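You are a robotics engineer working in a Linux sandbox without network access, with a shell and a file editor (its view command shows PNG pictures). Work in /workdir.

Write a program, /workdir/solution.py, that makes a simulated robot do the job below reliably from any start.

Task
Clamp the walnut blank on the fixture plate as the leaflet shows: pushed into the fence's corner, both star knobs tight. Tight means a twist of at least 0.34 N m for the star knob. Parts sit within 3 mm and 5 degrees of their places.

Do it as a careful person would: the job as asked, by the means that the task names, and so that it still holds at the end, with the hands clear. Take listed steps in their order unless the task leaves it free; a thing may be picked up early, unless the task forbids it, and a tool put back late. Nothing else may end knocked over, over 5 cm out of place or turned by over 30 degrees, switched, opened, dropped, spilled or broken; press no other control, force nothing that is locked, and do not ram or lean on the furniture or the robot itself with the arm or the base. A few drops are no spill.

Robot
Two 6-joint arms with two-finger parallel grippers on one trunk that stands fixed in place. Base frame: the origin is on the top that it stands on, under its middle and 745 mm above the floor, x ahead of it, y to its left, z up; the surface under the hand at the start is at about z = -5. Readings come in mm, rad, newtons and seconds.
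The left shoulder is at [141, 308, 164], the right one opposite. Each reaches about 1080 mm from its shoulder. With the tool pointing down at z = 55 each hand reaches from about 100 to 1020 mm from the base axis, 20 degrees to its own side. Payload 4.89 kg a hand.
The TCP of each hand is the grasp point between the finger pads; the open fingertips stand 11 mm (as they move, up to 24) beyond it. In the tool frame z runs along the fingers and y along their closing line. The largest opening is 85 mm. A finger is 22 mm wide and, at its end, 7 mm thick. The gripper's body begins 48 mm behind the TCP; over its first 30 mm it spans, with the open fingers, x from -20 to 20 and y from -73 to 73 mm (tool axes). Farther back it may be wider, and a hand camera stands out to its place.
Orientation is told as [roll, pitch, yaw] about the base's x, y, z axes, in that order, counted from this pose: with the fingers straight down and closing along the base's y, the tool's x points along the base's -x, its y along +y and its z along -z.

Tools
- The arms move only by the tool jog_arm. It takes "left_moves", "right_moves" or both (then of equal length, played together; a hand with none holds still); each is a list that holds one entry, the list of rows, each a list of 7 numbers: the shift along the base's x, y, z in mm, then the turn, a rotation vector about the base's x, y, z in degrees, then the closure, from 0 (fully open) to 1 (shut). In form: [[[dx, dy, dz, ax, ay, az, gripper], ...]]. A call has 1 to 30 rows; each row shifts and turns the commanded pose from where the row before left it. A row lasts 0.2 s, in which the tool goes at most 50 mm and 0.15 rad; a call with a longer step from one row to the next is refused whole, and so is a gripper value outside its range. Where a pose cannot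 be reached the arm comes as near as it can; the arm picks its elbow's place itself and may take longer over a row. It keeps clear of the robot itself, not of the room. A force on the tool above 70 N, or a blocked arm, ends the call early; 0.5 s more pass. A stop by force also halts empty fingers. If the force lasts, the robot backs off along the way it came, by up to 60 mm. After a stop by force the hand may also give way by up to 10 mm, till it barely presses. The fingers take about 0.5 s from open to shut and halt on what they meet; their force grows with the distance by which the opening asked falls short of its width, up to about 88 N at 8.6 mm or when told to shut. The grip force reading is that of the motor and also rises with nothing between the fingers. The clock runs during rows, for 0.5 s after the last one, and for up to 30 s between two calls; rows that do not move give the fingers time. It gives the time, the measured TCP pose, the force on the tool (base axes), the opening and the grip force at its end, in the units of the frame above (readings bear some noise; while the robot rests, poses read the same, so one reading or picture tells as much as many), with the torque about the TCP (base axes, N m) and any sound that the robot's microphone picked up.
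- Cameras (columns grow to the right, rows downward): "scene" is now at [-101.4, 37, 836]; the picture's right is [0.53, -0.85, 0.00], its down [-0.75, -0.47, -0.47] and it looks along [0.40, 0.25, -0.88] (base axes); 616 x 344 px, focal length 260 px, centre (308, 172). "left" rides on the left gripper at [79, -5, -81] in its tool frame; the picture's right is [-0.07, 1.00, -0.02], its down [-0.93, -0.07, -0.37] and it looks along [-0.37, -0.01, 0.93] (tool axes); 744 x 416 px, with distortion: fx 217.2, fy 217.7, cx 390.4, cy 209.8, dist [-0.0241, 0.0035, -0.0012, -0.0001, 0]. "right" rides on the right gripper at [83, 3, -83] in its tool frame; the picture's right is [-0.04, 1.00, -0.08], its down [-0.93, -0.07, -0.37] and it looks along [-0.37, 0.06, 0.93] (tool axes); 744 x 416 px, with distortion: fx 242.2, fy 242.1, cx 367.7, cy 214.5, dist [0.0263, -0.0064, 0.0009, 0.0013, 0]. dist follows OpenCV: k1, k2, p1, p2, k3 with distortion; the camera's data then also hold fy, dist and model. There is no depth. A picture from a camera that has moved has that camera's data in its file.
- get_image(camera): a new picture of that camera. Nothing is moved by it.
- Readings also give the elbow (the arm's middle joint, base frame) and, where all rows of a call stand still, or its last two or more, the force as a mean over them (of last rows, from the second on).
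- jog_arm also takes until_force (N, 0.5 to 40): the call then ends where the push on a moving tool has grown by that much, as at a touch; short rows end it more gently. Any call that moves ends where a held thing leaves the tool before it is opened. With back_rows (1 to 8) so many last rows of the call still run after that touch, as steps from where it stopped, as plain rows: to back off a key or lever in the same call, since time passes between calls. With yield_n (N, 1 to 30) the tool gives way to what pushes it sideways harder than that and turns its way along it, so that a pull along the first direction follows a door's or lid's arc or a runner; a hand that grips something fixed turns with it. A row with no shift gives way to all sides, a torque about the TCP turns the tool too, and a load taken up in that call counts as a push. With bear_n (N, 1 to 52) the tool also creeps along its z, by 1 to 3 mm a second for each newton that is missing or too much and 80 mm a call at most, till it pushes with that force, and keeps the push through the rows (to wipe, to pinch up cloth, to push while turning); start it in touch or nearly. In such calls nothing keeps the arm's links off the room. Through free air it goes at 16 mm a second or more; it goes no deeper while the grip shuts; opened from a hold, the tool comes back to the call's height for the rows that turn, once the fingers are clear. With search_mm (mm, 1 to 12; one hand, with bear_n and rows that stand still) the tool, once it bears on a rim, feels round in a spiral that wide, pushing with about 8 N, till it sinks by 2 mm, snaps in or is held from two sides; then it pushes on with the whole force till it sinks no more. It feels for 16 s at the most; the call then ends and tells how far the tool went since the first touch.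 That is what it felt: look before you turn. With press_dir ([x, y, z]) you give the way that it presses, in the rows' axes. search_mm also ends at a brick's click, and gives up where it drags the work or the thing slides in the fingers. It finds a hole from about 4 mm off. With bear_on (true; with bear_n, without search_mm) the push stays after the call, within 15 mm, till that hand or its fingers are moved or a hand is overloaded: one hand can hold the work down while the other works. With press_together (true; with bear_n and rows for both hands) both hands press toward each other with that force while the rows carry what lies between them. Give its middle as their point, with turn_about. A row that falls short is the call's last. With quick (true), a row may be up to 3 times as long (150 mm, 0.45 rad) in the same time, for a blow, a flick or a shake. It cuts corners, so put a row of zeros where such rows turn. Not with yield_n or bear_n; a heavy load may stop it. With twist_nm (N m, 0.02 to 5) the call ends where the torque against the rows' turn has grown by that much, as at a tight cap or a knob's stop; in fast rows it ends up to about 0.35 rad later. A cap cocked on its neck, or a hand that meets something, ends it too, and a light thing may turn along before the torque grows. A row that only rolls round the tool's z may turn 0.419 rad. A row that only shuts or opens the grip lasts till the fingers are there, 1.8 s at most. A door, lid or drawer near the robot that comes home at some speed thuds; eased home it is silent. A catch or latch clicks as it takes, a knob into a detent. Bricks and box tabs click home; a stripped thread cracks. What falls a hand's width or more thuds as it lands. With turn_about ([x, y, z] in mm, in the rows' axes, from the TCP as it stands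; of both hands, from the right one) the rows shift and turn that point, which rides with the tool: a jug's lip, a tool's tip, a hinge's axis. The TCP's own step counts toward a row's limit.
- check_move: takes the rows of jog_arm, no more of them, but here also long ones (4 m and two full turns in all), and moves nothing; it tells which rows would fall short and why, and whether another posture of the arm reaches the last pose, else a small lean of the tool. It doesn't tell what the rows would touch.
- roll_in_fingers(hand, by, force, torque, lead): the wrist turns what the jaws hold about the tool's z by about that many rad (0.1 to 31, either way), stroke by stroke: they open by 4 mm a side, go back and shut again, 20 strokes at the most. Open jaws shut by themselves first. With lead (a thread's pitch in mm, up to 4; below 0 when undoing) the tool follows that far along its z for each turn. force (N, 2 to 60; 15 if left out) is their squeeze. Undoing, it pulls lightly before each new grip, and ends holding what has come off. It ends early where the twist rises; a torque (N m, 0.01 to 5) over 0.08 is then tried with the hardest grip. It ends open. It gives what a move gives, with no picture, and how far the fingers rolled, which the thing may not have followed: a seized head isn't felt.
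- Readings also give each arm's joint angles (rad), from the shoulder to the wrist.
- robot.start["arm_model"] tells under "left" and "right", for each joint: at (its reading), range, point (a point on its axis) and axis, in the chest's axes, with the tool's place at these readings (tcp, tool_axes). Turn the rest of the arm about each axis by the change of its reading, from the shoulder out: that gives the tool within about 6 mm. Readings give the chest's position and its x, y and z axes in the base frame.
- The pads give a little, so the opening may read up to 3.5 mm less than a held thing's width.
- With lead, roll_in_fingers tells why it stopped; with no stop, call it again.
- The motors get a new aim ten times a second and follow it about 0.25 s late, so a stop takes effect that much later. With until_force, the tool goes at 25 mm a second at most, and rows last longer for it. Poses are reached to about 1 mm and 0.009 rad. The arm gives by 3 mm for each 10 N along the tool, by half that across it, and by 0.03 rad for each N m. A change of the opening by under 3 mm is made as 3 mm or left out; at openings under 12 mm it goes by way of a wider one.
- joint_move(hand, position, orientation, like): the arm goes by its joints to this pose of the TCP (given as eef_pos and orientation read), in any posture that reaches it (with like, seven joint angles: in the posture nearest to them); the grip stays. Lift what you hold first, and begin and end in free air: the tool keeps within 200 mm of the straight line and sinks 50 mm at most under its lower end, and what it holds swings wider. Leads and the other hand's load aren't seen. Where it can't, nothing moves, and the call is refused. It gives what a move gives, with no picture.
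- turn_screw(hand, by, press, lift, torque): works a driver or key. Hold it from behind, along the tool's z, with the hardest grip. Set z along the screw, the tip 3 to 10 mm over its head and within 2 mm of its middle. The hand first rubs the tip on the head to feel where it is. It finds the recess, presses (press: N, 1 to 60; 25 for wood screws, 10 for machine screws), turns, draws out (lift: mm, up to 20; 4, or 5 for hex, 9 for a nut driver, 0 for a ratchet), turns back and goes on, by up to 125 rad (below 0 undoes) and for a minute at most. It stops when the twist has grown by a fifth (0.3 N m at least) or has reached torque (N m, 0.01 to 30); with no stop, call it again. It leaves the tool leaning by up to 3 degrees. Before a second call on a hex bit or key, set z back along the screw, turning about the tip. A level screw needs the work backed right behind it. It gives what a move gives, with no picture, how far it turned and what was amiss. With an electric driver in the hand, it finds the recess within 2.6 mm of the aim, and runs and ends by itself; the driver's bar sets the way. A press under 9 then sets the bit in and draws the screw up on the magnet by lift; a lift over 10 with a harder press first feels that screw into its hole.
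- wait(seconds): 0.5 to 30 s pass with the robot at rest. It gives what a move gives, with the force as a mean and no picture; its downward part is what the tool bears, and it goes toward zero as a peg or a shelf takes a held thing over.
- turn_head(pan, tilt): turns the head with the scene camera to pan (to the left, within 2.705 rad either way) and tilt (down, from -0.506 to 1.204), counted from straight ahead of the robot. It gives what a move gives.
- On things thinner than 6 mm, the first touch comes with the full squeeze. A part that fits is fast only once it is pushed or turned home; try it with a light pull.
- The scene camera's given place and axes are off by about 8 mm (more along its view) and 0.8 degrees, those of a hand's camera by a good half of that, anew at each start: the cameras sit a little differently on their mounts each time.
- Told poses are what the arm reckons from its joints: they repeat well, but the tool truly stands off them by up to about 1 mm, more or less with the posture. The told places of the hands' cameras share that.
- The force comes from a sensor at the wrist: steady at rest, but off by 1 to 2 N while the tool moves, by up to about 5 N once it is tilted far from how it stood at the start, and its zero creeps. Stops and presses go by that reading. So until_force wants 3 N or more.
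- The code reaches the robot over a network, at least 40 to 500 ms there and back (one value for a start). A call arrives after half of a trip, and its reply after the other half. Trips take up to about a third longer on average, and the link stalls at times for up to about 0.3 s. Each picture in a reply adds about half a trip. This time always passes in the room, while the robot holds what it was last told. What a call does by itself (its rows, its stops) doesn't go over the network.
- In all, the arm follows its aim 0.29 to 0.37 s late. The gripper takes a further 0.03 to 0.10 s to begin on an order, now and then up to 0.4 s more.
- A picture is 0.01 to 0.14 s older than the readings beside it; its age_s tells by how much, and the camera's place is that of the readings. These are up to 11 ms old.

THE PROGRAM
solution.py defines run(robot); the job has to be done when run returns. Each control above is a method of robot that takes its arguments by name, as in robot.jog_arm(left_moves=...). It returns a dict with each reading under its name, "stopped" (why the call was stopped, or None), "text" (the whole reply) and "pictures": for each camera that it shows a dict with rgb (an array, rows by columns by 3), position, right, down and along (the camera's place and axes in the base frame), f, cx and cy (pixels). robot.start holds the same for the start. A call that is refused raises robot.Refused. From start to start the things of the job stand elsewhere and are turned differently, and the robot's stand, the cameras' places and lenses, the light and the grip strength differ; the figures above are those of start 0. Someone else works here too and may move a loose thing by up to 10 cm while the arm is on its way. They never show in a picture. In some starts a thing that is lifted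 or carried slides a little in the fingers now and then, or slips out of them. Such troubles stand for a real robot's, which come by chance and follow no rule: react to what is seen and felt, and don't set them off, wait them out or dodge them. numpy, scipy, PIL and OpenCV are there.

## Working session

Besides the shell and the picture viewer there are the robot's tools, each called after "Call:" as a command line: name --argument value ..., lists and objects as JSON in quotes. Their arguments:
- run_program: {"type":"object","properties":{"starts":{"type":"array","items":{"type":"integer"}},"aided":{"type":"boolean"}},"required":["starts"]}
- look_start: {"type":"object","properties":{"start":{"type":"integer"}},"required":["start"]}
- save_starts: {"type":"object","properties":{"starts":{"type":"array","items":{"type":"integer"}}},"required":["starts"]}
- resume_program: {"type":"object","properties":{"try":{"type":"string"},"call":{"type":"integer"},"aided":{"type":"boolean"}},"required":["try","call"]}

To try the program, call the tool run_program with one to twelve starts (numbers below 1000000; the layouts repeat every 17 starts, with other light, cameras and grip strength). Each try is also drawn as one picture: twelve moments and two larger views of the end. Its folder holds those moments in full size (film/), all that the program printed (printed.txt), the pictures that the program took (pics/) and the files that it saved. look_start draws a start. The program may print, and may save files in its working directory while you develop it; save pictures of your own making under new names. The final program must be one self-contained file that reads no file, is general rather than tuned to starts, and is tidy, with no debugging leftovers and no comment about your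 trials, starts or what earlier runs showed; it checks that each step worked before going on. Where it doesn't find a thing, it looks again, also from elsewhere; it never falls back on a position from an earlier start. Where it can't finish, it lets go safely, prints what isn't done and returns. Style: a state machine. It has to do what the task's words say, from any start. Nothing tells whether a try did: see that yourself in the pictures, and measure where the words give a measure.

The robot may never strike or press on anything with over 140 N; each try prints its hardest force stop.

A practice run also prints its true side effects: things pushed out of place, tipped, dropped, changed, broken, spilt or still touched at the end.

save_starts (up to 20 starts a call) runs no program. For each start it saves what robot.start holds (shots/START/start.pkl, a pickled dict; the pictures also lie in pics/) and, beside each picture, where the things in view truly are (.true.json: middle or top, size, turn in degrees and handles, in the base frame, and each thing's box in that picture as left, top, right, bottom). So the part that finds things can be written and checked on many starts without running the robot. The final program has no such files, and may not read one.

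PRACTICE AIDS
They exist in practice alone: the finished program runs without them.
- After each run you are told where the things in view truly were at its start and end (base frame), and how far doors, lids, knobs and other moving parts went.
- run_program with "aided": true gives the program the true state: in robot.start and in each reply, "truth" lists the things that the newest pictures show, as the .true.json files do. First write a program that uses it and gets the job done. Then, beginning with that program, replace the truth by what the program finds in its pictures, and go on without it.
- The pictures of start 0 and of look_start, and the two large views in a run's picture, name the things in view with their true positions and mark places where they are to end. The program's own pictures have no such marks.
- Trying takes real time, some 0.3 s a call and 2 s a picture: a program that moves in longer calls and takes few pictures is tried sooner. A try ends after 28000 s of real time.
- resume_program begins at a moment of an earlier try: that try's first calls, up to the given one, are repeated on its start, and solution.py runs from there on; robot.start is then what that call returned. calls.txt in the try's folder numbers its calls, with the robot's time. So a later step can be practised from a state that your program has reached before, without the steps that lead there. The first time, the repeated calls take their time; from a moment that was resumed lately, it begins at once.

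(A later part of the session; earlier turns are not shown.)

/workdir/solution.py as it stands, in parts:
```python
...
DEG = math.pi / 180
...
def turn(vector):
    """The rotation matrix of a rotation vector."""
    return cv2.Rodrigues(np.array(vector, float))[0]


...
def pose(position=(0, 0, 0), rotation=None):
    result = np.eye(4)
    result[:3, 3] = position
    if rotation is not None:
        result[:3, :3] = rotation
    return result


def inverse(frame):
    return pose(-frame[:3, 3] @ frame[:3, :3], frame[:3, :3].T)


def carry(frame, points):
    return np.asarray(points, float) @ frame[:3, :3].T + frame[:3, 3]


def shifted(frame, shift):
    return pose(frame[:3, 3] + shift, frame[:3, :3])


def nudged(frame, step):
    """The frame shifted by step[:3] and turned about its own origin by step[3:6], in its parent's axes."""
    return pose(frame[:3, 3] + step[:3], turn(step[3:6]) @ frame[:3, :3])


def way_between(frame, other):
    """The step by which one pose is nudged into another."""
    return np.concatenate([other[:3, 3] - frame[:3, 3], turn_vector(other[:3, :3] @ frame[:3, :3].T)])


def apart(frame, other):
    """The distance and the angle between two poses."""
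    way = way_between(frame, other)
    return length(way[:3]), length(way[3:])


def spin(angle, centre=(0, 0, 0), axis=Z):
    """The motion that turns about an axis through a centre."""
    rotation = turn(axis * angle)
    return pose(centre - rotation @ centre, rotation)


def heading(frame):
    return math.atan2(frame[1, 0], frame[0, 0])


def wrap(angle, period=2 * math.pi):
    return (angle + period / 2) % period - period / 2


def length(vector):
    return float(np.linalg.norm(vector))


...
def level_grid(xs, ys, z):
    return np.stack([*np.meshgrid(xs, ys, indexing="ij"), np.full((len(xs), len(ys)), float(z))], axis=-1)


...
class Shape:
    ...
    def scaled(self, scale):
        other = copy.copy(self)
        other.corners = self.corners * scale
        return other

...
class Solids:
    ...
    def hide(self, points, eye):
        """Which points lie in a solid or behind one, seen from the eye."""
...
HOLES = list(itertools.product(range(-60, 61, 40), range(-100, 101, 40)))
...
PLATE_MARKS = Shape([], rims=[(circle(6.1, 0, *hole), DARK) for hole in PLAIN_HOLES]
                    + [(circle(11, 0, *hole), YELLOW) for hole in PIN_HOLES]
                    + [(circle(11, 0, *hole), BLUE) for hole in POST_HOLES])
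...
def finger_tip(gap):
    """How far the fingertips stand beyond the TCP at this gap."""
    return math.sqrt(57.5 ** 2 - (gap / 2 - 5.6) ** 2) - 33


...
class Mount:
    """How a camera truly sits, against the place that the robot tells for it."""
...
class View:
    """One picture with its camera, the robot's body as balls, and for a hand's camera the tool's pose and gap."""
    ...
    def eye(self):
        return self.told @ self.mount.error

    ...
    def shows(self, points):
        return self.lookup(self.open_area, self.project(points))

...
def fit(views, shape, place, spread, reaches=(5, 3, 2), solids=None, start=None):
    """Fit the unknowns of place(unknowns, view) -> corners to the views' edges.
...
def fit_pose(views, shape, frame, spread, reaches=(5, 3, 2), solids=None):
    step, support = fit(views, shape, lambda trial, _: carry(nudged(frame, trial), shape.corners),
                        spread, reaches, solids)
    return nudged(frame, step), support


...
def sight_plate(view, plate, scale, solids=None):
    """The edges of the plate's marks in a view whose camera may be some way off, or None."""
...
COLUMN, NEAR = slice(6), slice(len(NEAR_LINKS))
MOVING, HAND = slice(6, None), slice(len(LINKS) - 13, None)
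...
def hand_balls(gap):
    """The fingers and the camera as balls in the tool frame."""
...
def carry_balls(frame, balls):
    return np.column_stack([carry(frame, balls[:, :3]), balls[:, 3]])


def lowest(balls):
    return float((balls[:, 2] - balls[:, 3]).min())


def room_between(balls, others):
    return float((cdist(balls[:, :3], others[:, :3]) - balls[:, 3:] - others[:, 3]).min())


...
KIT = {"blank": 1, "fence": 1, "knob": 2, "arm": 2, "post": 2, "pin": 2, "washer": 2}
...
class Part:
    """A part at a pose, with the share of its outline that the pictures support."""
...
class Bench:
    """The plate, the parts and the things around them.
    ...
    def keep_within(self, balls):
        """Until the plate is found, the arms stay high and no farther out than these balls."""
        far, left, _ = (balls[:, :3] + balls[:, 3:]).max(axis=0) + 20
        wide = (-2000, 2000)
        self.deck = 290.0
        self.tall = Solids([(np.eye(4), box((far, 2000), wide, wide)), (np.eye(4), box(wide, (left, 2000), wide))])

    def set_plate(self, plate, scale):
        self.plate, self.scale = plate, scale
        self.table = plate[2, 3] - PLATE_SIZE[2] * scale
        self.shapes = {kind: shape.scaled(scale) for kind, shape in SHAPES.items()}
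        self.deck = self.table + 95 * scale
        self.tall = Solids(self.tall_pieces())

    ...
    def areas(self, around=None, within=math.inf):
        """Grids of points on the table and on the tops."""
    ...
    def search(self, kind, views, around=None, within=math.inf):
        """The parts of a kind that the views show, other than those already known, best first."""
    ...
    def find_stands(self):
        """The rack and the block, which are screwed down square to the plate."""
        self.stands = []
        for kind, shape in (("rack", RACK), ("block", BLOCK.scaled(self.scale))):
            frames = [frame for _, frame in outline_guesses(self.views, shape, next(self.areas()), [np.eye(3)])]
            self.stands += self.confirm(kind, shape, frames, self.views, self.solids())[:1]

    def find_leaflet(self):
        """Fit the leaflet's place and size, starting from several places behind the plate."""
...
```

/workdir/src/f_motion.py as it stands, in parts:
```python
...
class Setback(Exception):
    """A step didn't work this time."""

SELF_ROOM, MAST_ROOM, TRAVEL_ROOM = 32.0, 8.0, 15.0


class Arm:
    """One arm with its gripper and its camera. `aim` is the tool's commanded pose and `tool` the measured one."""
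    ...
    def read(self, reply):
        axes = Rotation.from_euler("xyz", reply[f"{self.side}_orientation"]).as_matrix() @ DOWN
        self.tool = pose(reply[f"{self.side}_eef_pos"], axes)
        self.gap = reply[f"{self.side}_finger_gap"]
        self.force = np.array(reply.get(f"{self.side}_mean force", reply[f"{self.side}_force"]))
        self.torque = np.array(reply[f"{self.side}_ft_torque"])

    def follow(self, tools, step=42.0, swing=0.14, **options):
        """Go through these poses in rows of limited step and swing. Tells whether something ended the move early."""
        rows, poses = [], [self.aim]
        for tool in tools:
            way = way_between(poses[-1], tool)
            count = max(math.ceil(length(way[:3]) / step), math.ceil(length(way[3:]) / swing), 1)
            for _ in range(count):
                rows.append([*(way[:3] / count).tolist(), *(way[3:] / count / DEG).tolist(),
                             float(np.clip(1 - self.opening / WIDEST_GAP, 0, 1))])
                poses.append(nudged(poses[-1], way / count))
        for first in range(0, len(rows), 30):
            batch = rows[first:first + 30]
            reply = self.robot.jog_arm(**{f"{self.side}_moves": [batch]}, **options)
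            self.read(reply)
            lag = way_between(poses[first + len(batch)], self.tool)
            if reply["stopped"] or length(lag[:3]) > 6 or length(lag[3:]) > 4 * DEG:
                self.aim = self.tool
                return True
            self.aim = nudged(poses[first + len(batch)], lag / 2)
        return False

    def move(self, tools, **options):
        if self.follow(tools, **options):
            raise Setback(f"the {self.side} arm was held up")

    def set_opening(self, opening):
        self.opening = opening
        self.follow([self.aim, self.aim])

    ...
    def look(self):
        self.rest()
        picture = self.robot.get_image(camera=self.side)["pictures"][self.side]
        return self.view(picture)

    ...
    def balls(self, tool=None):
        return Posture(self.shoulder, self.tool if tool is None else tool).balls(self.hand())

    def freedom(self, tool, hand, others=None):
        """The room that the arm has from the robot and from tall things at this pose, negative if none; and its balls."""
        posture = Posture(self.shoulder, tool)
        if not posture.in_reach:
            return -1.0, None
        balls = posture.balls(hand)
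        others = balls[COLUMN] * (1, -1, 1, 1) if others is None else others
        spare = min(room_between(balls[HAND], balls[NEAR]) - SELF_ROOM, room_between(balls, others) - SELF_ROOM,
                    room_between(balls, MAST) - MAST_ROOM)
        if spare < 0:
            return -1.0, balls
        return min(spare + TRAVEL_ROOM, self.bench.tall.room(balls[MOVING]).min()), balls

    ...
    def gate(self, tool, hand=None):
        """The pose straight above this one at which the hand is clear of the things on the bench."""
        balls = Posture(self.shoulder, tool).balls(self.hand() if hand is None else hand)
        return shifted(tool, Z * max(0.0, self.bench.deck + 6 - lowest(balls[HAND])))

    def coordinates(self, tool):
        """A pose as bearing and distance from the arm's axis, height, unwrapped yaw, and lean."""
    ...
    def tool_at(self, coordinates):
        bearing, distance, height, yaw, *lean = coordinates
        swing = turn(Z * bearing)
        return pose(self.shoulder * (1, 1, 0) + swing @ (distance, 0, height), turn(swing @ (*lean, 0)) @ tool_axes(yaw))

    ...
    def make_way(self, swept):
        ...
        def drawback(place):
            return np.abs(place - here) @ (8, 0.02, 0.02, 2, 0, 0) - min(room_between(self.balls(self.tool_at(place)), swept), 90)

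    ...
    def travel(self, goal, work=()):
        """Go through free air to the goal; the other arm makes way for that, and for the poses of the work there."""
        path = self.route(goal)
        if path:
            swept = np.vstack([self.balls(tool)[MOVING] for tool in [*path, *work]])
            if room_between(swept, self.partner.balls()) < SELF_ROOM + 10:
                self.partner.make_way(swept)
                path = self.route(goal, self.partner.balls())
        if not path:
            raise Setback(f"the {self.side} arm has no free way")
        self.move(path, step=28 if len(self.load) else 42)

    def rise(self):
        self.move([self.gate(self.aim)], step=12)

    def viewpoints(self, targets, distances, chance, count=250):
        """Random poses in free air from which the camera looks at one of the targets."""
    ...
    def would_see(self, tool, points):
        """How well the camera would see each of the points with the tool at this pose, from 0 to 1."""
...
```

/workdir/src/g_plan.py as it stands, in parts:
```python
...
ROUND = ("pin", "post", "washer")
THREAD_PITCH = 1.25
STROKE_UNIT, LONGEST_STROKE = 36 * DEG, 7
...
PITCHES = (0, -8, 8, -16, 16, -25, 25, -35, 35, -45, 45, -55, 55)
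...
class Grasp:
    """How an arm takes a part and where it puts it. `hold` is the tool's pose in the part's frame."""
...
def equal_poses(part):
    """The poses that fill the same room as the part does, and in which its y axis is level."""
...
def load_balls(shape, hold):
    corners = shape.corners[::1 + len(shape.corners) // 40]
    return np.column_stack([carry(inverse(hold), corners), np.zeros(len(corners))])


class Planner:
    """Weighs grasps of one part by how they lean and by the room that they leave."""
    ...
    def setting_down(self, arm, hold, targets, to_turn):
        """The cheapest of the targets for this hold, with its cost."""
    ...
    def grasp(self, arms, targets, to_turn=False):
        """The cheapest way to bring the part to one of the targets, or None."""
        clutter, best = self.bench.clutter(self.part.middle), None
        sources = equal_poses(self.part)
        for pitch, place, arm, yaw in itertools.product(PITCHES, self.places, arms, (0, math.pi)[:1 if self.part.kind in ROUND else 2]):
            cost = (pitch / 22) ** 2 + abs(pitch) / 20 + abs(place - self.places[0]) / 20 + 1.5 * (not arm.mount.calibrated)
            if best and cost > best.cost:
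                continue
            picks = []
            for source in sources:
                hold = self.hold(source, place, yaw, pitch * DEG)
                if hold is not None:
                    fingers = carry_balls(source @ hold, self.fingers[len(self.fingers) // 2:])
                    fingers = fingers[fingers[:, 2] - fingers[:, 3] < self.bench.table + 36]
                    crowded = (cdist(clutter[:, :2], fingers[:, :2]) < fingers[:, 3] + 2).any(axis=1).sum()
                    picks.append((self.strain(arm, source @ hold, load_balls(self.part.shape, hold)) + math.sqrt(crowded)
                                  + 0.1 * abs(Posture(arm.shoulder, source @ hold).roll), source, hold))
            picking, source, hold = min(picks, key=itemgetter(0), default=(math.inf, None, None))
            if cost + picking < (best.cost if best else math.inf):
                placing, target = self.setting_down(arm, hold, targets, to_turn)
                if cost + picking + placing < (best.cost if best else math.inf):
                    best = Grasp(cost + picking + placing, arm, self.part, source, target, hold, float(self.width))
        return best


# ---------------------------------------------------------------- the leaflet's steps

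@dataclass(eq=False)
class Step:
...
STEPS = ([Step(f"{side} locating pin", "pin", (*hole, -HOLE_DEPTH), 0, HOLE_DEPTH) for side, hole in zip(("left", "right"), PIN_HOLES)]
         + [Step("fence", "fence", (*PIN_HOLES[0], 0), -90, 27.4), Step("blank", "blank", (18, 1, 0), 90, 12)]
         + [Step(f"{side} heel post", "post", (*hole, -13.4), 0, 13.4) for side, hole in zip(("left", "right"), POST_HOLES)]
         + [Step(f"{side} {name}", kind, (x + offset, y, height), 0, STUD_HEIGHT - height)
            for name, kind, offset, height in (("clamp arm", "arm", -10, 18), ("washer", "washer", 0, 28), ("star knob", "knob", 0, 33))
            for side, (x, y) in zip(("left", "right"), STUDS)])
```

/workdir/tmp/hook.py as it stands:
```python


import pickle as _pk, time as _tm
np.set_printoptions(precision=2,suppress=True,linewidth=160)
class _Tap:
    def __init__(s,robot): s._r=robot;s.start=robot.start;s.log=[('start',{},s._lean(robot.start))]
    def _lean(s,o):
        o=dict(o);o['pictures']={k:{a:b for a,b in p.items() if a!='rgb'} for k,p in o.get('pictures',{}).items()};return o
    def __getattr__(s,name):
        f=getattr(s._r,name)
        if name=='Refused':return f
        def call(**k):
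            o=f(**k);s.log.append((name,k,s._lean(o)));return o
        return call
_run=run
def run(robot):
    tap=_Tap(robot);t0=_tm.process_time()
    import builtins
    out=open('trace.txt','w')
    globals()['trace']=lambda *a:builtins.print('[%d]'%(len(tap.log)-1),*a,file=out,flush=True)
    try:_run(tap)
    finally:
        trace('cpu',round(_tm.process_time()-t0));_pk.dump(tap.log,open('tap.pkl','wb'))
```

```bash
cd /workdir && python3 - <<'E'
p='src/f_motion.py';s=open(p).read()
s=s.replace('SELF_ROOM, MAST_ROOM, TRAVEL_ROOM = 32.0, 8.0, 15.0\n','''MAST_ROOM, TRAVEL_ROOM = 8.0, 15.0


def padded(balls):
    """The balls with the margin that the robot keeps between its own links, which is less at the fingers."""
    return np.column_stack([balls[:, :3], balls[:, 3] + np.where(balls[:, 3] < 10, 12, 32)])
''')
s=s.replace('''        spare = min(room_between(balls[HAND], balls[NEAR]) - SELF_ROOM, room_between(balls, others) - SELF_ROOM,''','''        spare = min(room_between(padded(balls[HAND]), balls[NEAR]), room_between(padded(balls), others),''')
s=s.replace('min(room_between(self.balls(self.tool_at(place)), swept), 90)','min(room_between(self.balls(self.tool_at(place))[MOVING], swept), 90)')
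s=s.replace('room_between(swept, self.partner.balls()) < SELF_ROOM + 10','room_between(swept, self.partner.balls()[MOVING]) < 45')
s=s.replace('''            if reply["stopped"] or length(lag[:3]) > 6 or length(lag[3:]) > 4 * DEG:''','''            if reply["stopped"] or "bear_n" in options or length(lag[:3]) > 6 or length(lag[3:]) > 4 * DEG:''')
s=s.replace('''    def set_opening(''','''    def feel(self, tool, force=6, step=2.0):
        """Go toward a pose until something is touched. Tells whether it was."""
        return self.follow([tool], step=step, swing=0.05, until_force=force)

    def set_opening(''')
open(p,'w').write(s)
p='src/g_plan.py';s=open(p).read()
s=s.replace(' + 1.5 * (not arm.mount.calibrated)','')
s=s.replace('''

# ---------------------------------------------------------------- the leaflet's steps''','''
    def turning(self, arms):
        """The cheapest grasp for turning the part where it is, or None."""
        frames, best = [self.part.frame @ spin(count * STROKE_UNIT) for count in range(10)], None
        for pitch, arm in itertools.product(PITCHES[:9], arms):
            hold = self.hold(frames[0], 0, 0, pitch * DEG)
            cost, frame = self.setting_down(arm, hold, frames, True)
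            if cost + abs(pitch) / 6 < (best.cost if best else math.inf):
                best = Grasp(cost + abs(pitch) / 6, arm, self.part, frame, frame, hold, float(self.width))
        return best


# ---------------------------------------------------------------- the leaflet's steps''')
open(p,'w').write(s)
E
cat > src/h_job.py <<'E'

# ---------------------------------------------------------------- looking around

class Scout:
    """Uses the hands' cameras to find the plate and the parts."""

    def __init__(self, bench, arms):
        self.bench, self.arms = bench, arms
        self.chance = np.random.default_rng(0)

    @staticmethod
    def look_from(arm, tool):
        """A view from this pose, or None if there is no way there."""
        try:
            arm.rise()
            arm.travel(tool)
        except Setback as setback:
            trace("look_from", setback)
            return None
        return arm.look()

    def scan(self, arms, points, need, distances, least):
        """Views, each from where most is seen of what still needs seeing, as long as that is worth the least."""
        pool = [(arm, tool, arm.would_see(tool, points)) for arm in arms
                for tool in arm.viewpoints(self.chance.choice(points, 250, p=need / need.sum()), distances, self.chance)]
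        while pool:
            gains = [need @ seen * (1 - np.dot(apart(arm.tool, tool), (2e-4, 0.03))) for arm, tool, seen in pool]
            if max(gains) < least:
                return
            arm, tool, seen = pool.pop(int(np.argmax(gains)))
            view = self.look_from(arm, tool)
            if view:
                need = need * (1 - 0.8 * seen * view.shows(points))
                yield view

    def find_plate(self, first_views):
        points = level_grid(np.arange(150, 500, 40), np.arange(-500, 650, 40), 0).reshape(-1, 3)
        further = self.scan(self.arms, points, 1 + np.clip(points[:, 1] / 50, 0, 4), (330, 420), 2)
        return next(filter(None, map(find_plate, itertools.chain(first_views, itertools.islice(further, 10)))), None)

    def plate_viewpoints(self, arm):
        """Poses from which the arm's camera sees the plate."""
        holes = carry(self.bench.plate, np.pad(HOLES, ((0, 0), (0, 1))) * self.bench.scale)
        return [tool for tool in arm.viewpoints(self.chance.choice(holes, 500), (100, 280), self.chance)
                if arm.would_see(tool, holes).mean() > 0.8]

    def calibrate(self, arm, tools):
        """Find how the arm's camera sits, from the most unlike of these poses. The first camera also measures the plate."""
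        bench = self.bench
        unlike = cdist(*[[(tool[:3] * (120, 60, 250, 1) * [[1], [1], [1.5]]).ravel() for tool in tools]] * 2)
        chosen = [int(np.argmax([tool[2, 3] for tool in tools]))]
        while len(chosen) < min(7, len(tools)):
            chosen.append(int(unlike[chosen].min(axis=0).argmax()))
        chosen[1:] = sorted(chosen[1:], key=lambda index: arm.coordinates(tools[index])[3])
        leading = not arm.partner.mount.calibrated
        spread = [15, 15, 15, 0.002, 0.002, 0.05, 0.05] if leading else [0.5, 0.5, 0.5, 0.001, 0.001, 0.001, 0]
        contours, (plate, scale) = [], (bench.plate, bench.scale)
        for view in filter(None, (self.look_from(arm, tools[index]) for index in chosen)):
            bench.views.append(view)
            contour = sight_plate(view, *(not contours and find_plate(view) or (plate, scale)))
            if contour:
                contours.append(contour)
                arm.mount.error, plate, scale = calibrate(contours, bench.plate, bench.scale, spread)
        arm.mount.calibrated = len(contours) >= 4
        trace("calibrated", arm.side, len(tools), len(contours), way_between(np.eye(4), arm.mount.error) * (1, 1, 1, 57, 57, 57), plate[:3, 3], round(scale, 4))
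        if leading and arm.mount.calibrated:
            bench.set_plate(plate, scale)

    @property
    def ready_arms(self):
        return [arm for arm in self.arms if arm.mount.calibrated]

    def table_points(self):
        points = next(self.bench.areas())[10::20, 10::20].reshape(-1, 3)
        return points[~self.bench.solids().hide(points + Z, self.bench.plate[:3, 3] + 1e4 * Z)]

    def survey(self):
        bench, points = self.bench, self.table_points()
        need = np.prod([1 - 0.8 * view.shows(points) * (np.linalg.norm(points - view.eye[:3, 3], axis=1) < 380)
                        for view in bench.views], axis=0)
        bench.find_leaflet()
        bench.views += itertools.islice(self.scan(self.ready_arms, points, need, (200, 300), 12), 7)
        bench.find_leaflet()
        bench.find_stands()
        bench.loose = []
        for kind, count in KIT.items():
            bench.loose += bench.search(kind, bench.views)[:count]
        trace("survey", len(bench.views), bench.leaflet and round(bench.leaflet.support, 2), *("%s %.2f" % (p.kind, p.merit) for p in bench.stands + bench.loose))

    def look_for(self, kind, around=None):
        """A part of this kind, found in new views, which begin where it was last known; or None."""
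        points, views = self.table_points(), []
        need = np.ones(len(points))
        if around is not None:
            need += 30 * np.exp(-np.linalg.norm((points - around)[:, :2], axis=1) / 90)
        for view in itertools.islice(self.scan(self.ready_arms, points, need, (170, 290), 2), 14):
            views.append(view)
            self.bench.views.append(view)
            found = self.bench.search(kind, views) if len(views) > 1 else []
            trace("look_for", kind, len(views), [(p.middle, round(p.merit, 2), p.upright) for p in found])
            if found and found[0].merit > 0.78 - 0.02 * len(views):
                return found[0]
        return None


# ---------------------------------------------------------------- the job

class State(Enum):
    FIND_PLATE = auto()
    CALIBRATE = auto()
    SURVEY = auto()
    CHOOSE = auto()
    LOOK_FOR = auto()
    APPROACH = auto()
    PICK = auto()
    PLACE = auto()
    CHECK = auto()
    RUN_DOWN = auto()
    TIGHTEN = auto()
    RECOVER = auto()
    PARK = auto()
    DONE = auto()


SQUEEZE = 5.0


class Job:
    """The state machine. Each state has a method of its name that returns the next state or raises a Setback."""

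    def __init__(self, robot):
        self.robot, self.bench = robot, Bench()
        self.arms = left, right = Arm(robot, "left", self.bench), Arm(robot, "right", self.bench)
        left.partner, right.partner = right, left
        self.scout = Scout(self.bench, self.arms)
        self.steps = list(STEPS)
        self.grasp = self.held = self.last_known = None
        self.setbacks = 0

    def run(self):
        state = State.FIND_PLATE
        while state is not State.DONE:
            try:
                trace("--", state.name, self.steps[0].name if self.steps else "")
                state = getattr(self, state.name.lower())()
            except (Setback, self.robot.Refused) as setback:
                trace("SETBACK", setback)
                print(f"{state.name}: {setback}")
                self.setbacks += 1
                state = State.DONE if state is State.PARK else State.RECOVER if self.setbacks < 4 else State.PARK

    def find_plate(self):
        pictures, body = self.robot.start["pictures"], np.vstack([arm.balls() for arm in self.arms])
        self.bench.keep_within(body)
        found = self.scout.find_plate([arm.lens for arm in self.arms] + [View(pictures["scene"], Mount(), body=body)])
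        if not found:
            raise Setback("the fixture plate isn't found")
        plate, scale = found
        self.bench.set_plate(pose(plate[:3, 3], turn(Z * heading(plate))), scale)
        return State.CALIBRATE

    def calibrate(self):
        pools = [(arm, self.scout.plate_viewpoints(arm)) for arm in self.arms]
        for arm, tools in sorted(pools, key=lambda pool: -len(pool[1])):
            if tools:
                self.scout.calibrate(arm, tools)
        self.bench.views = [view for view in self.bench.views if view.mount.calibrated]
        if not self.scout.ready_arms:
            raise Setback("no hand camera sees the plate well")
        return State.SURVEY

    def survey(self):
        self.scout.survey()
        return State.CHOOSE

    def targets(self, step):
        """The poses at which the step's part may be set down."""
        seat = step.seat(self.bench.plate, self.bench.scale)
        if step.kind == "knob":
            return [shifted(seat, Z * (step.entry * self.bench.scale - 1.3)) @ spin(angle * DEG) for angle in range(0, 360, 18)]
        if step.kind == "blank":
            seat = shifted(seat, self.bench.plate[:3, :3] @ (-2.8, -4, 0))
        return equal_poses(Part(step.kind, self.bench.shapes[step.kind], seat))

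    def choose(self):
        if not self.steps:
            return State.TIGHTEN
        step = self.steps[0]
        parts = [part for part in self.bench.loose if part.kind == step.kind]
        if not parts:
            return State.LOOK_FOR
        grasps = [Planner(self.bench, part).grasp(self.scout.ready_arms, self.targets(step), step.kind == "knob") for part in parts]
        self.grasp = min(filter(None, grasps), key=attrgetter("cost"), default=None)
        if not self.grasp:
            raise Setback(f"no grasp brings the {step.name} to its place")
        trace("grasp", self.grasp.arm.side, round(self.grasp.cost, 1), round(math.acos(min(1, -self.grasp.hold[2, 2])) / DEG), self.grasp.part.middle)
        return State.APPROACH

    def look_for(self):
        part = self.scout.look_for(self.steps[0].kind, self.last_known)
        if not part:
            raise Setback(f"the {self.steps[0].name} isn't found")
        self.bench.loose.append(part)
        return State.CHOOSE

    def sight(self, views):
        """Fit the part that is to be picked to these views. Tells whether it still lies where the grasp expects it."""
        grasp, part = self.grasp, self.grasp.part
        solids = self.bench.solids(without=[part])
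        spread = [3, 3, 0, 0, 0, 0 if part.kind in ROUND and part.upright else 0.1]
        frame, support = fit_pose(views[-1:], part.shape, grasp.source, spread, (5, 3, 2), solids)
        trace("sight", part.kind, round(support, 2), way_between(grasp.source, frame) * (1, 1, 1, 57, 57, 57))
        if support > 0.45:
            part.frame = grasp.source = frame
        return support > 0.45

    def approach(self):
        grasp, arm, bench = self.grasp, self.grasp.arm, self.bench
        tool = grasp.source @ grasp.hold
        arm.opening = grasp.opening
        arm.travel(arm.gate(tool), [tool])
        view = arm.look()
        bench.views.append(view)
        if self.sight([view]):
            return State.PICK
        bench.loose.remove(grasp.part)
        self.last_known = grasp.part.middle
        bench.loose += [part for part in bench.search(grasp.part.kind, [view], self.last_known, 260)[:1] if part.merit > 0.65]
        raise Setback(f"the {self.steps[0].name} isn't where it was")

    def pick(self):
        grasp, arm = self.grasp, self.grasp.arm
        tool = grasp.source @ grasp.hold
        if arm.follow([arm.gate(tool), tool], step=4, until_force=6) and arm.tool[2, 3] > tool[2, 3] + 2:
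            self.bench.bumps.append((arm.side, tool))
            raise Setback("the fingers met something on their way down")
        if not self.sight([arm.look()]):
            raise Setback(f"the {self.steps[0].name} isn't between the fingers")
        tool = grasp.source @ grasp.hold
        if apart(tool, arm.tool)[0] > 1.2:
            arm.feel(tool)
        arm.set_opening(grasp.width - SQUEEZE)
        trace("closed", round(arm.gap - grasp.width, 2), way_between(tool, arm.tool) * (1, 1, 1, 57, 57, 57), arm.force)
        if not -4 < arm.gap - grasp.width < 1.5:
            raise Setback(f"the fingers don't hold the {self.steps[0].name}")
        slip = way_between(np.eye(4), inverse(arm.tool) @ tool) * (1, 0, 1, 0, 1, 0)
        self.held = nudged(np.eye(4), slip) @ inverse(grasp.hold)
        self.bench.loose.remove(grasp.part)
        arm.load = load_balls(grasp.part.shape, grasp.hold)
        arm.rise()
        self.check_grip()
        return State.PLACE

    def check_grip(self):
        arm = self.grasp.arm
        self.last_known = arm.tool[:3, 3]
        trace("grip", round(arm.gap - self.grasp.width, 2))
        if arm.gap < arm.opening + 1:
            self.held, arm.load = None, arm.load[:0]
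            raise Setback(f"the {self.steps[0].name} slipped out")

    def measure_held(self, view):
        shape, tool = self.grasp.part.shape, view.tool
        pads = pose((0, 0, finger_tip(view.gap) - 6))
        corners = carry(inverse(pads) @ self.held, shape.corners)

        def attempt(spread, reaches, start=None):
            return fit([view], shape, lambda trial, _: carry(tool @ nudged(pads, trial), corners), spread, reaches, start=start)

        step, support = attempt([0.7, 0.5, 0, 0, 0, 0.005], (3, 2))
        trace("held", round(support, 2), step * (1, 1, 1, 57, 57, 57))
        slid = max((attempt([5, 0.5, 5, 0, 0.2, 0.005], (8, 5, 3, 2, 2), np.array([0, 0, z, 0, lean, 0]))
                    for z in (0.0, 4.0) for lean in (0, -0.12, 0.12)), key=itemgetter(1))
        trace("slid", round(slid[1], 2), slid[0] * (1, 1, 1, 57, 57, 57))
        if slid[1] > support + 0.1:
            step, support = slid
        self.held = nudged(pads, step) @ inverse(pads) @ self.held
        return support

    def plate_shift(self, view, solids):
        """The motion from where the plate is known to be to where this view shows it."""
        bench = self.bench
        plate, support = fit_pose([view], PLATE_MARKS.scaled(bench.scale), bench.plate, [1, 1, 0.5, 0, 0, 0.005], (4, 2), solids)
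        trace("plate", round(support, 2), way_between(bench.plate, plate) * (1, 1, 1, 57, 57, 57))
        return plate @ inverse(bench.plate) if support > 0.4 else np.eye(4)

    def place(self):
        grasp, arm, step, bench = self.grasp, self.grasp.arm, self.steps[0], self.bench
        goal = grasp.target @ inverse(self.held)
        entry = 2 if step.kind == "knob" else step.entry * bench.scale
        units = Planner(bench, grasp.part).sweep(arm, grasp.target @ grasp.hold, grasp.target[:3, 3]) if step.kind == "knob" else 0
        arm.travel(arm.gate(goal), [spin(-count * STROKE_UNIT, grasp.target[:3, 3]) @ goal for count in range(units + 1)])
        for _ in range(3):
            self.check_grip()
            arm.feel(shifted(goal, Z * (entry + 7)), step=4)
            view = arm.look()
            self.check_grip()
            self.measure_held(view)
            goal = self.plate_shift(view, bench.solids()) @ grasp.target @ inverse(self.held)
            arm.move([shifted(goal, Z * (entry + 4))])
            if self.lower(goal):
                break
        else:
            raise Setback(f"the {step.name} doesn't go home")
        if step.kind == "blank":
            for direction, distance in ((X, 6), (Y, 7), (X, 3)):
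                touched = arm.feel(shifted(arm.aim, bench.plate[:3, :3] @ direction * distance), step=0.7)
                trace("slide", touched, (arm.tool[:3, 3] - goal[:3, 3]) @ bench.plate[:3, :3], arm.force)
        if step.kind == "knob":
            axis = (arm.tool @ self.held)[:3, 3]
            arm.move([shifted(arm.aim, -1.5 * Z)])
            self.stroke(arm, axis, -units * STROKE_UNIT, THREAD_PITCH, twist_nm=0.2)
            trace("pull", arm.feel(shifted(arm.tool, 3.5 * Z), force=4, step=0.7), arm.tool[2, 3] - goal[2, 3], arm.force)
        grasp.part.frame = arm.tool @ self.held
        self.let_go()
        return State.CHECK

    def lower(self, goal):
        arm = self.grasp.arm
        short = max(0.0, self.bench.plate[2, 3] + 0.8 - lowest(carry_balls(goal, hand_balls(round(arm.gap)))))
        trace("above", way_between(goal, arm.tool) * (1, 1, 1, 57, 57, 57))
        touched = arm.feel(shifted(goal, Z * (short or -2.5)))
        trace("lower", touched, way_between(goal, arm.tool) * (1, 1, 1, 57, 57, 57), arm.force)
        for _ in range(2):
            if arm.tool[2, 3] - goal[2, 3] > short + 2 and self.steps[0].kind != "blank":
                arm.follow([arm.aim] * 3, search_mm=3, bear_n=8)
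                arm.feel(shifted(arm.aim, Z * (goal[2, 3] + (short or -2.5) - arm.aim[2, 3])))
                trace("SEARCHED", way_between(goal, arm.tool) * (1, 1, 1, 57, 57, 57), arm.force)
        return arm.tool[2, 3] - goal[2, 3] < short + 2

    def let_go(self):
        arm = self.grasp.arm
        arm.set_opening(self.grasp.opening)
        self.held, arm.load = None, arm.load[:0]
        arm.rise()

    def check(self):
        step, bench, part = self.steps[0], self.bench, self.grasp.part
        view, solids = self.grasp.arm.look(), bench.solids()
        bench.views.append(view)
        shift = self.plate_shift(view, solids)
        seat = step.seat(bench.plate, bench.scale)
        if step.kind == "knob":
            seat = pose((*seat[:2, 3], part.frame[2, 3]), turn(Z * heading(part.frame)))
        frame, support = fit_pose([view], part.shape, shift @ seat, [2, 2, 0, 0, 0, 0.05 * (step.kind not in ROUND)], (4, 3, 2), solids)
        distance, angle = apart(shift @ seat, frame)
        trace("check", round(support, 2), way_between(np.eye(4), inverse(shift @ seat) @ frame) * (1, 1, 1, 57, 57, 57))
        if support < 0.3 or distance > 2.5:
            self.last_known = seat[:3, 3]
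            raise Setback(f"the {step.name} isn't seen in its place")
        part.frame = seat
        bench.fitted.append(part)
        self.steps.pop(0)
        self.setbacks, self.last_known = 0, None
        return State.RUN_DOWN if step.kind == "knob" else State.CHOOSE

    @staticmethod
    def stroke(arm, axis, angle, lead, swing=0.13, **options):
        count = math.ceil(abs(angle) / swing)
        return arm.follow([shifted(spin(part, axis) @ arm.aim, Z * lead * part / (2 * math.pi))
                           for part in np.linspace(0, angle, count + 1)[1:]], **options)

    def take_knob(self, knob):
        planner = Planner(self.bench, knob)
        grasp = self.grasp = planner.turning(self.scout.ready_arms)
        if not grasp:
            raise Setback("there is no room to turn a knob")
        arm, tool, axis = grasp.arm, grasp.source @ grasp.hold, knob.frame[:3, 3]
        units = planner.sweep(arm, tool, axis)
        trace("turning", arm.side, units, round(math.acos(min(1, -grasp.hold[2, 2])) / DEG))
        arm.opening = grasp.opening
        arm.travel(arm.gate(tool), [spin(-count * STROKE_UNIT, axis) @ tool for count in range(units + 1)])
        if arm.feel(tool, step=4):
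            raise Setback("the fingers met something on their way to a knob")
        return arm, units * STROKE_UNIT

    def run_down(self):
        knob = self.bench.fitted[-1]
        arm, sweep = self.take_knob(knob)
        axis, start = knob.frame[:3, 3], self.grasp.source @ self.grasp.hold
        for _ in range(math.ceil(8 * 2 * math.pi / sweep)):
            arm.set_opening(self.grasp.width - 4)
            before = arm.tool
            seated = self.stroke(arm, axis, -sweep, THREAD_PITCH, twist_nm=0.2)
            angle = wrap(heading(arm.tool @ inverse(before)) + sweep / 2) - sweep / 2
            trace("stroke", seated, round(angle / DEG), round(arm.gap - self.grasp.width, 2), arm.force, arm.torque, knob.frame[2, 3] - self.bench.plate[2, 3] - 33 * self.bench.scale)
            sunk = Z * THREAD_PITCH * angle / (2 * math.pi)
            knob.frame, start = shifted(knob.frame, sunk) @ spin(angle), shifted(start, sunk)
            arm.set_opening(self.grasp.opening)
            if seated:
                arm.rise()
                return State.CHOOSE
            arm.move([spin(part, axis) @ start for part in np.linspace(angle, 0, math.ceil(sweep / 0.13) + 1)[1:]])
        raise Setback("a knob doesn't come down on its washer")

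    def tighten(self):
        return State.PARK

    def recover(self):
        if self.grasp and self.held is not None:
            self.check_grip()
            self.grasp.arm.rise()
            return State.PLACE
        if self.grasp:
            self.let_go()
        return State.CHOOSE if self.scout.ready_arms else State.FIND_PLATE

    def park(self):
        for arm in self.arms:
            arm.rise()
        return State.DONE


def run(robot):
    Job(robot).run()
E
cat > build <<'E'
#!/bin/bash
# ./build [extra]: development build with the trace hook
cd /workdir; cat src/*.py "$@" tmp/hook.py > solution.py; python3 -m py_compile solution.py
E
chmod +x build; ./build; ./py tmp/plan.py 1 3 6 10 9 15
```

```text
1 3s pi L0/0 | pi L0/0 | fe L2/0 | bl L2/0 | po L2/0 | po R13/25 | ar L0/0 | ar L3/0 | wa L4/0 | wa L4/0 | kn L1/0 | kn L1/0
3 4s pi L2/16 | pi R10/25 | fe L3/0 | bl L2/0 | po L2/0 | po L2/8 | ar L1/0 | ar L1/0 | wa L6/0 | wa L6/0 | kn L1/0 | kn L2/0
6 3s pi L0/0 | pi R1/0 | fe L4/0 | bl L5/0 | po L2/0 | po R11/25 | ar L1/0 | ar R1/0 | wa L4/0 | wa L4/0 | kn L3/0 | kn R2/0
10 4s pi L0/0 | pi R1/0 | fe R2/0 | bl R5/0 | po R1/0 | po R1/0 | ar R1/0 | ar R2/0 | wa R3/0 | wa R3/0 | kn R1/0 | kn L11/25
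9 4s pi R2/16 | pi R3/8 | fe L6/8 | bl L15/45 | po R6/25 | po R5/8 | ar L4/16 | ar R5/25 | wa R5/8 | wa R4/8 | kn L7/25 | kn R3/8
15 4s pi R0/0 | pi R0/0 | fe R5/8 | bl R4/0 | po R2/0 | po R12/35 | ar R2/0 | ar R4/0 | wa R3/0 | wa R4/0 | kn R5/25 | kn L8/0
```

Call:
run_program --starts '[0,14]'

```text
start 0: the program ran to its end; ended at 946 s after 403 calls; force stops 0; side effects: none; picture: runs/016_start0/film.png
truly, at the start (base frame, mm): corner fence middle [498.0, 606.0, 0.0], turned -106.0 degrees; walnut blank middle [401.0, 698.0, 3.0], turned 83.0 degrees; locating pin middle [484.0, 181.0, 14.0], turned 125.0 degrees; heel post middle [46.0, 91.0, 15.0], turned 105.0 degrees; clamp arm middle [431.0, 203.0, -1.0], turned -38.0 degrees; thick washer middle [526.0, 414.0, 5.0], turned 168.0 degrees; locating pin middle [499.0, 64.0, 14.0], turned 31.0 degrees; heel post middle [489.0, 253.0, 15.0], turned -160.0 degrees; clamp arm middle [431.0, 112.0, -1.0], turned 66.0 degrees; thick washer middle [509.0, 336.0, 5.0], turned 168.0 degrees; star knob middle [328.0, 50.0, 6.0], turned 145.0 degrees; fixture leaflet middle [673.0, 341.0, 121.0], turned -102.0 degrees; red gear middle [310.0, -41.0, 12.0], turned 148.0 degrees; short spacer middle [371.0, -121.0, -2.0], turned 153.0 degrees; short spacer middle [404.0, -155.0, -2.0], turned -149.0 degrees; tall spacer middle [289.0, -121.0, 5.0], turned -164.0 degrees
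truly, at the end (base frame, mm): corner fence middle [405.0, 418.0, 19.0], turned -102.0 degrees; walnut blank middle [384.0, 405.0, 22.0], turned 78.0 degrees; locating pin middle [409.0, 342.0, 19.0], turned 148.0 degrees; heel post middle [300.0, 365.0, 22.0], turned -145.0 degrees; clamp arm middle [351.0, 468.0, 34.0], turned -102.0 degrees; thick washer middle [361.0, 466.0, 41.0], turned 76.0 degrees; locating pin middle [441.0, 486.0, 19.0], turned 93.0 degrees; heel post middle [324.0, 473.0, 22.0], turned -125.0 degrees; clamp arm middle [327.0, 359.0, 34.0], turned -102.0 degrees; thick washer middle [337.0, 358.0, 41.0], turned 79.0 degrees; star knob middle [359.0, 465.0, 55.0], turned -128.0 degrees; star knob middle [336.0, 359.0, 55.0], turned 103.0 degrees; fixture leaflet middle [673.0, 341.0, 121.0], turned -102.0 degrees; red gear middle [310.0, -41.0, 12.0], turned 148.0 degrees; yellow gear middle [205.0, -63.0, 12.0], turned -143.0 degrees

start 14: the program ran to its end; ended at 1062 s after 440 calls; force stops 0; side effects: none; picture: runs/016_start14/film.png
truly, at the start (base frame, mm): corner fence middle [354.0, 685.0, 1.0], turned -65.0 degrees; walnut blank middle [513.0, 610.0, 4.0], turned 60.0 degrees; locating pin middle [417.0, 203.0, 15.0], turned -46.0 degrees; heel post middle [287.0, 511.0, 16.0], turned 5.0 degrees; clamp arm middle [398.0, 135.0, 0.0], turned 49.0 degrees; thick washer middle [555.0, 384.0, 5.0], turned 165.0 degrees; locating pin middle [523.0, 242.0, 15.0], turned -71.0 degrees; heel post middle [100.0, 144.0, 16.0], turned -20.0 degrees; clamp arm middle [445.0, 45.0, 0.0], turned 138.0 degrees; thick washer middle [534.0, 306.0, 5.0], turned 165.0 degrees; star knob middle [479.0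, 175.0, 7.0], turned -99.0 degrees; star knob middle [363.0, 51.0, 7.0], turned 107.0 degrees; red gear middle [396.0, -35.0, 10.0], turned 168.0 degrees; yellow gear middle [206.0, -35.0, 10.0], turned -155.0 degrees; tall spacer middle [281.0, -126.0, 4.0], turned -169.0 degrees; short spacer middle [346.0, -143.0, -1.0], turned 158.0 degrees
truly, at the end (base frame, mm): corner fence middle [436.0, 393.0, 20.0], turned -105.0 degrees; walnut blank middle [412.0, 378.0, 23.0], turned 75.0 degrees; clamp arm middle [382.0, 448.0, 36.0], turned -105.0 degrees; thick washer middle [361.0, 333.0, 44.0], turned 72.0 degrees; locating pin middle [437.0, 314.0, 20.0], turned -60.0 degrees; heel post middle [353.0, 455.0, 23.0], turned 46.0 degrees; clamp arm middle [352.0, 335.0, 36.0], turned -105.0 degrees; thick washer middle [391.0, 446.0, 44.0], turned 77.0 degrees; star knob middle [362.0, 333.0, 58.0], turned 7.0 degrees; star knob middle [390.0, 444.0, 58.0], turned -100.0 degrees; fixture leaflet middle [699.0, 276.0, 134.0], turned -105.0 degrees; red gear middle [396.0, -35.0, 10.0], turned 168.0 degrees; yellow gear middle [206.0, -35.0, 10.0], turned -155.0 degrees; green gear middle [192.0, -150.0, 12.0], turned -106.0 degrees
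```

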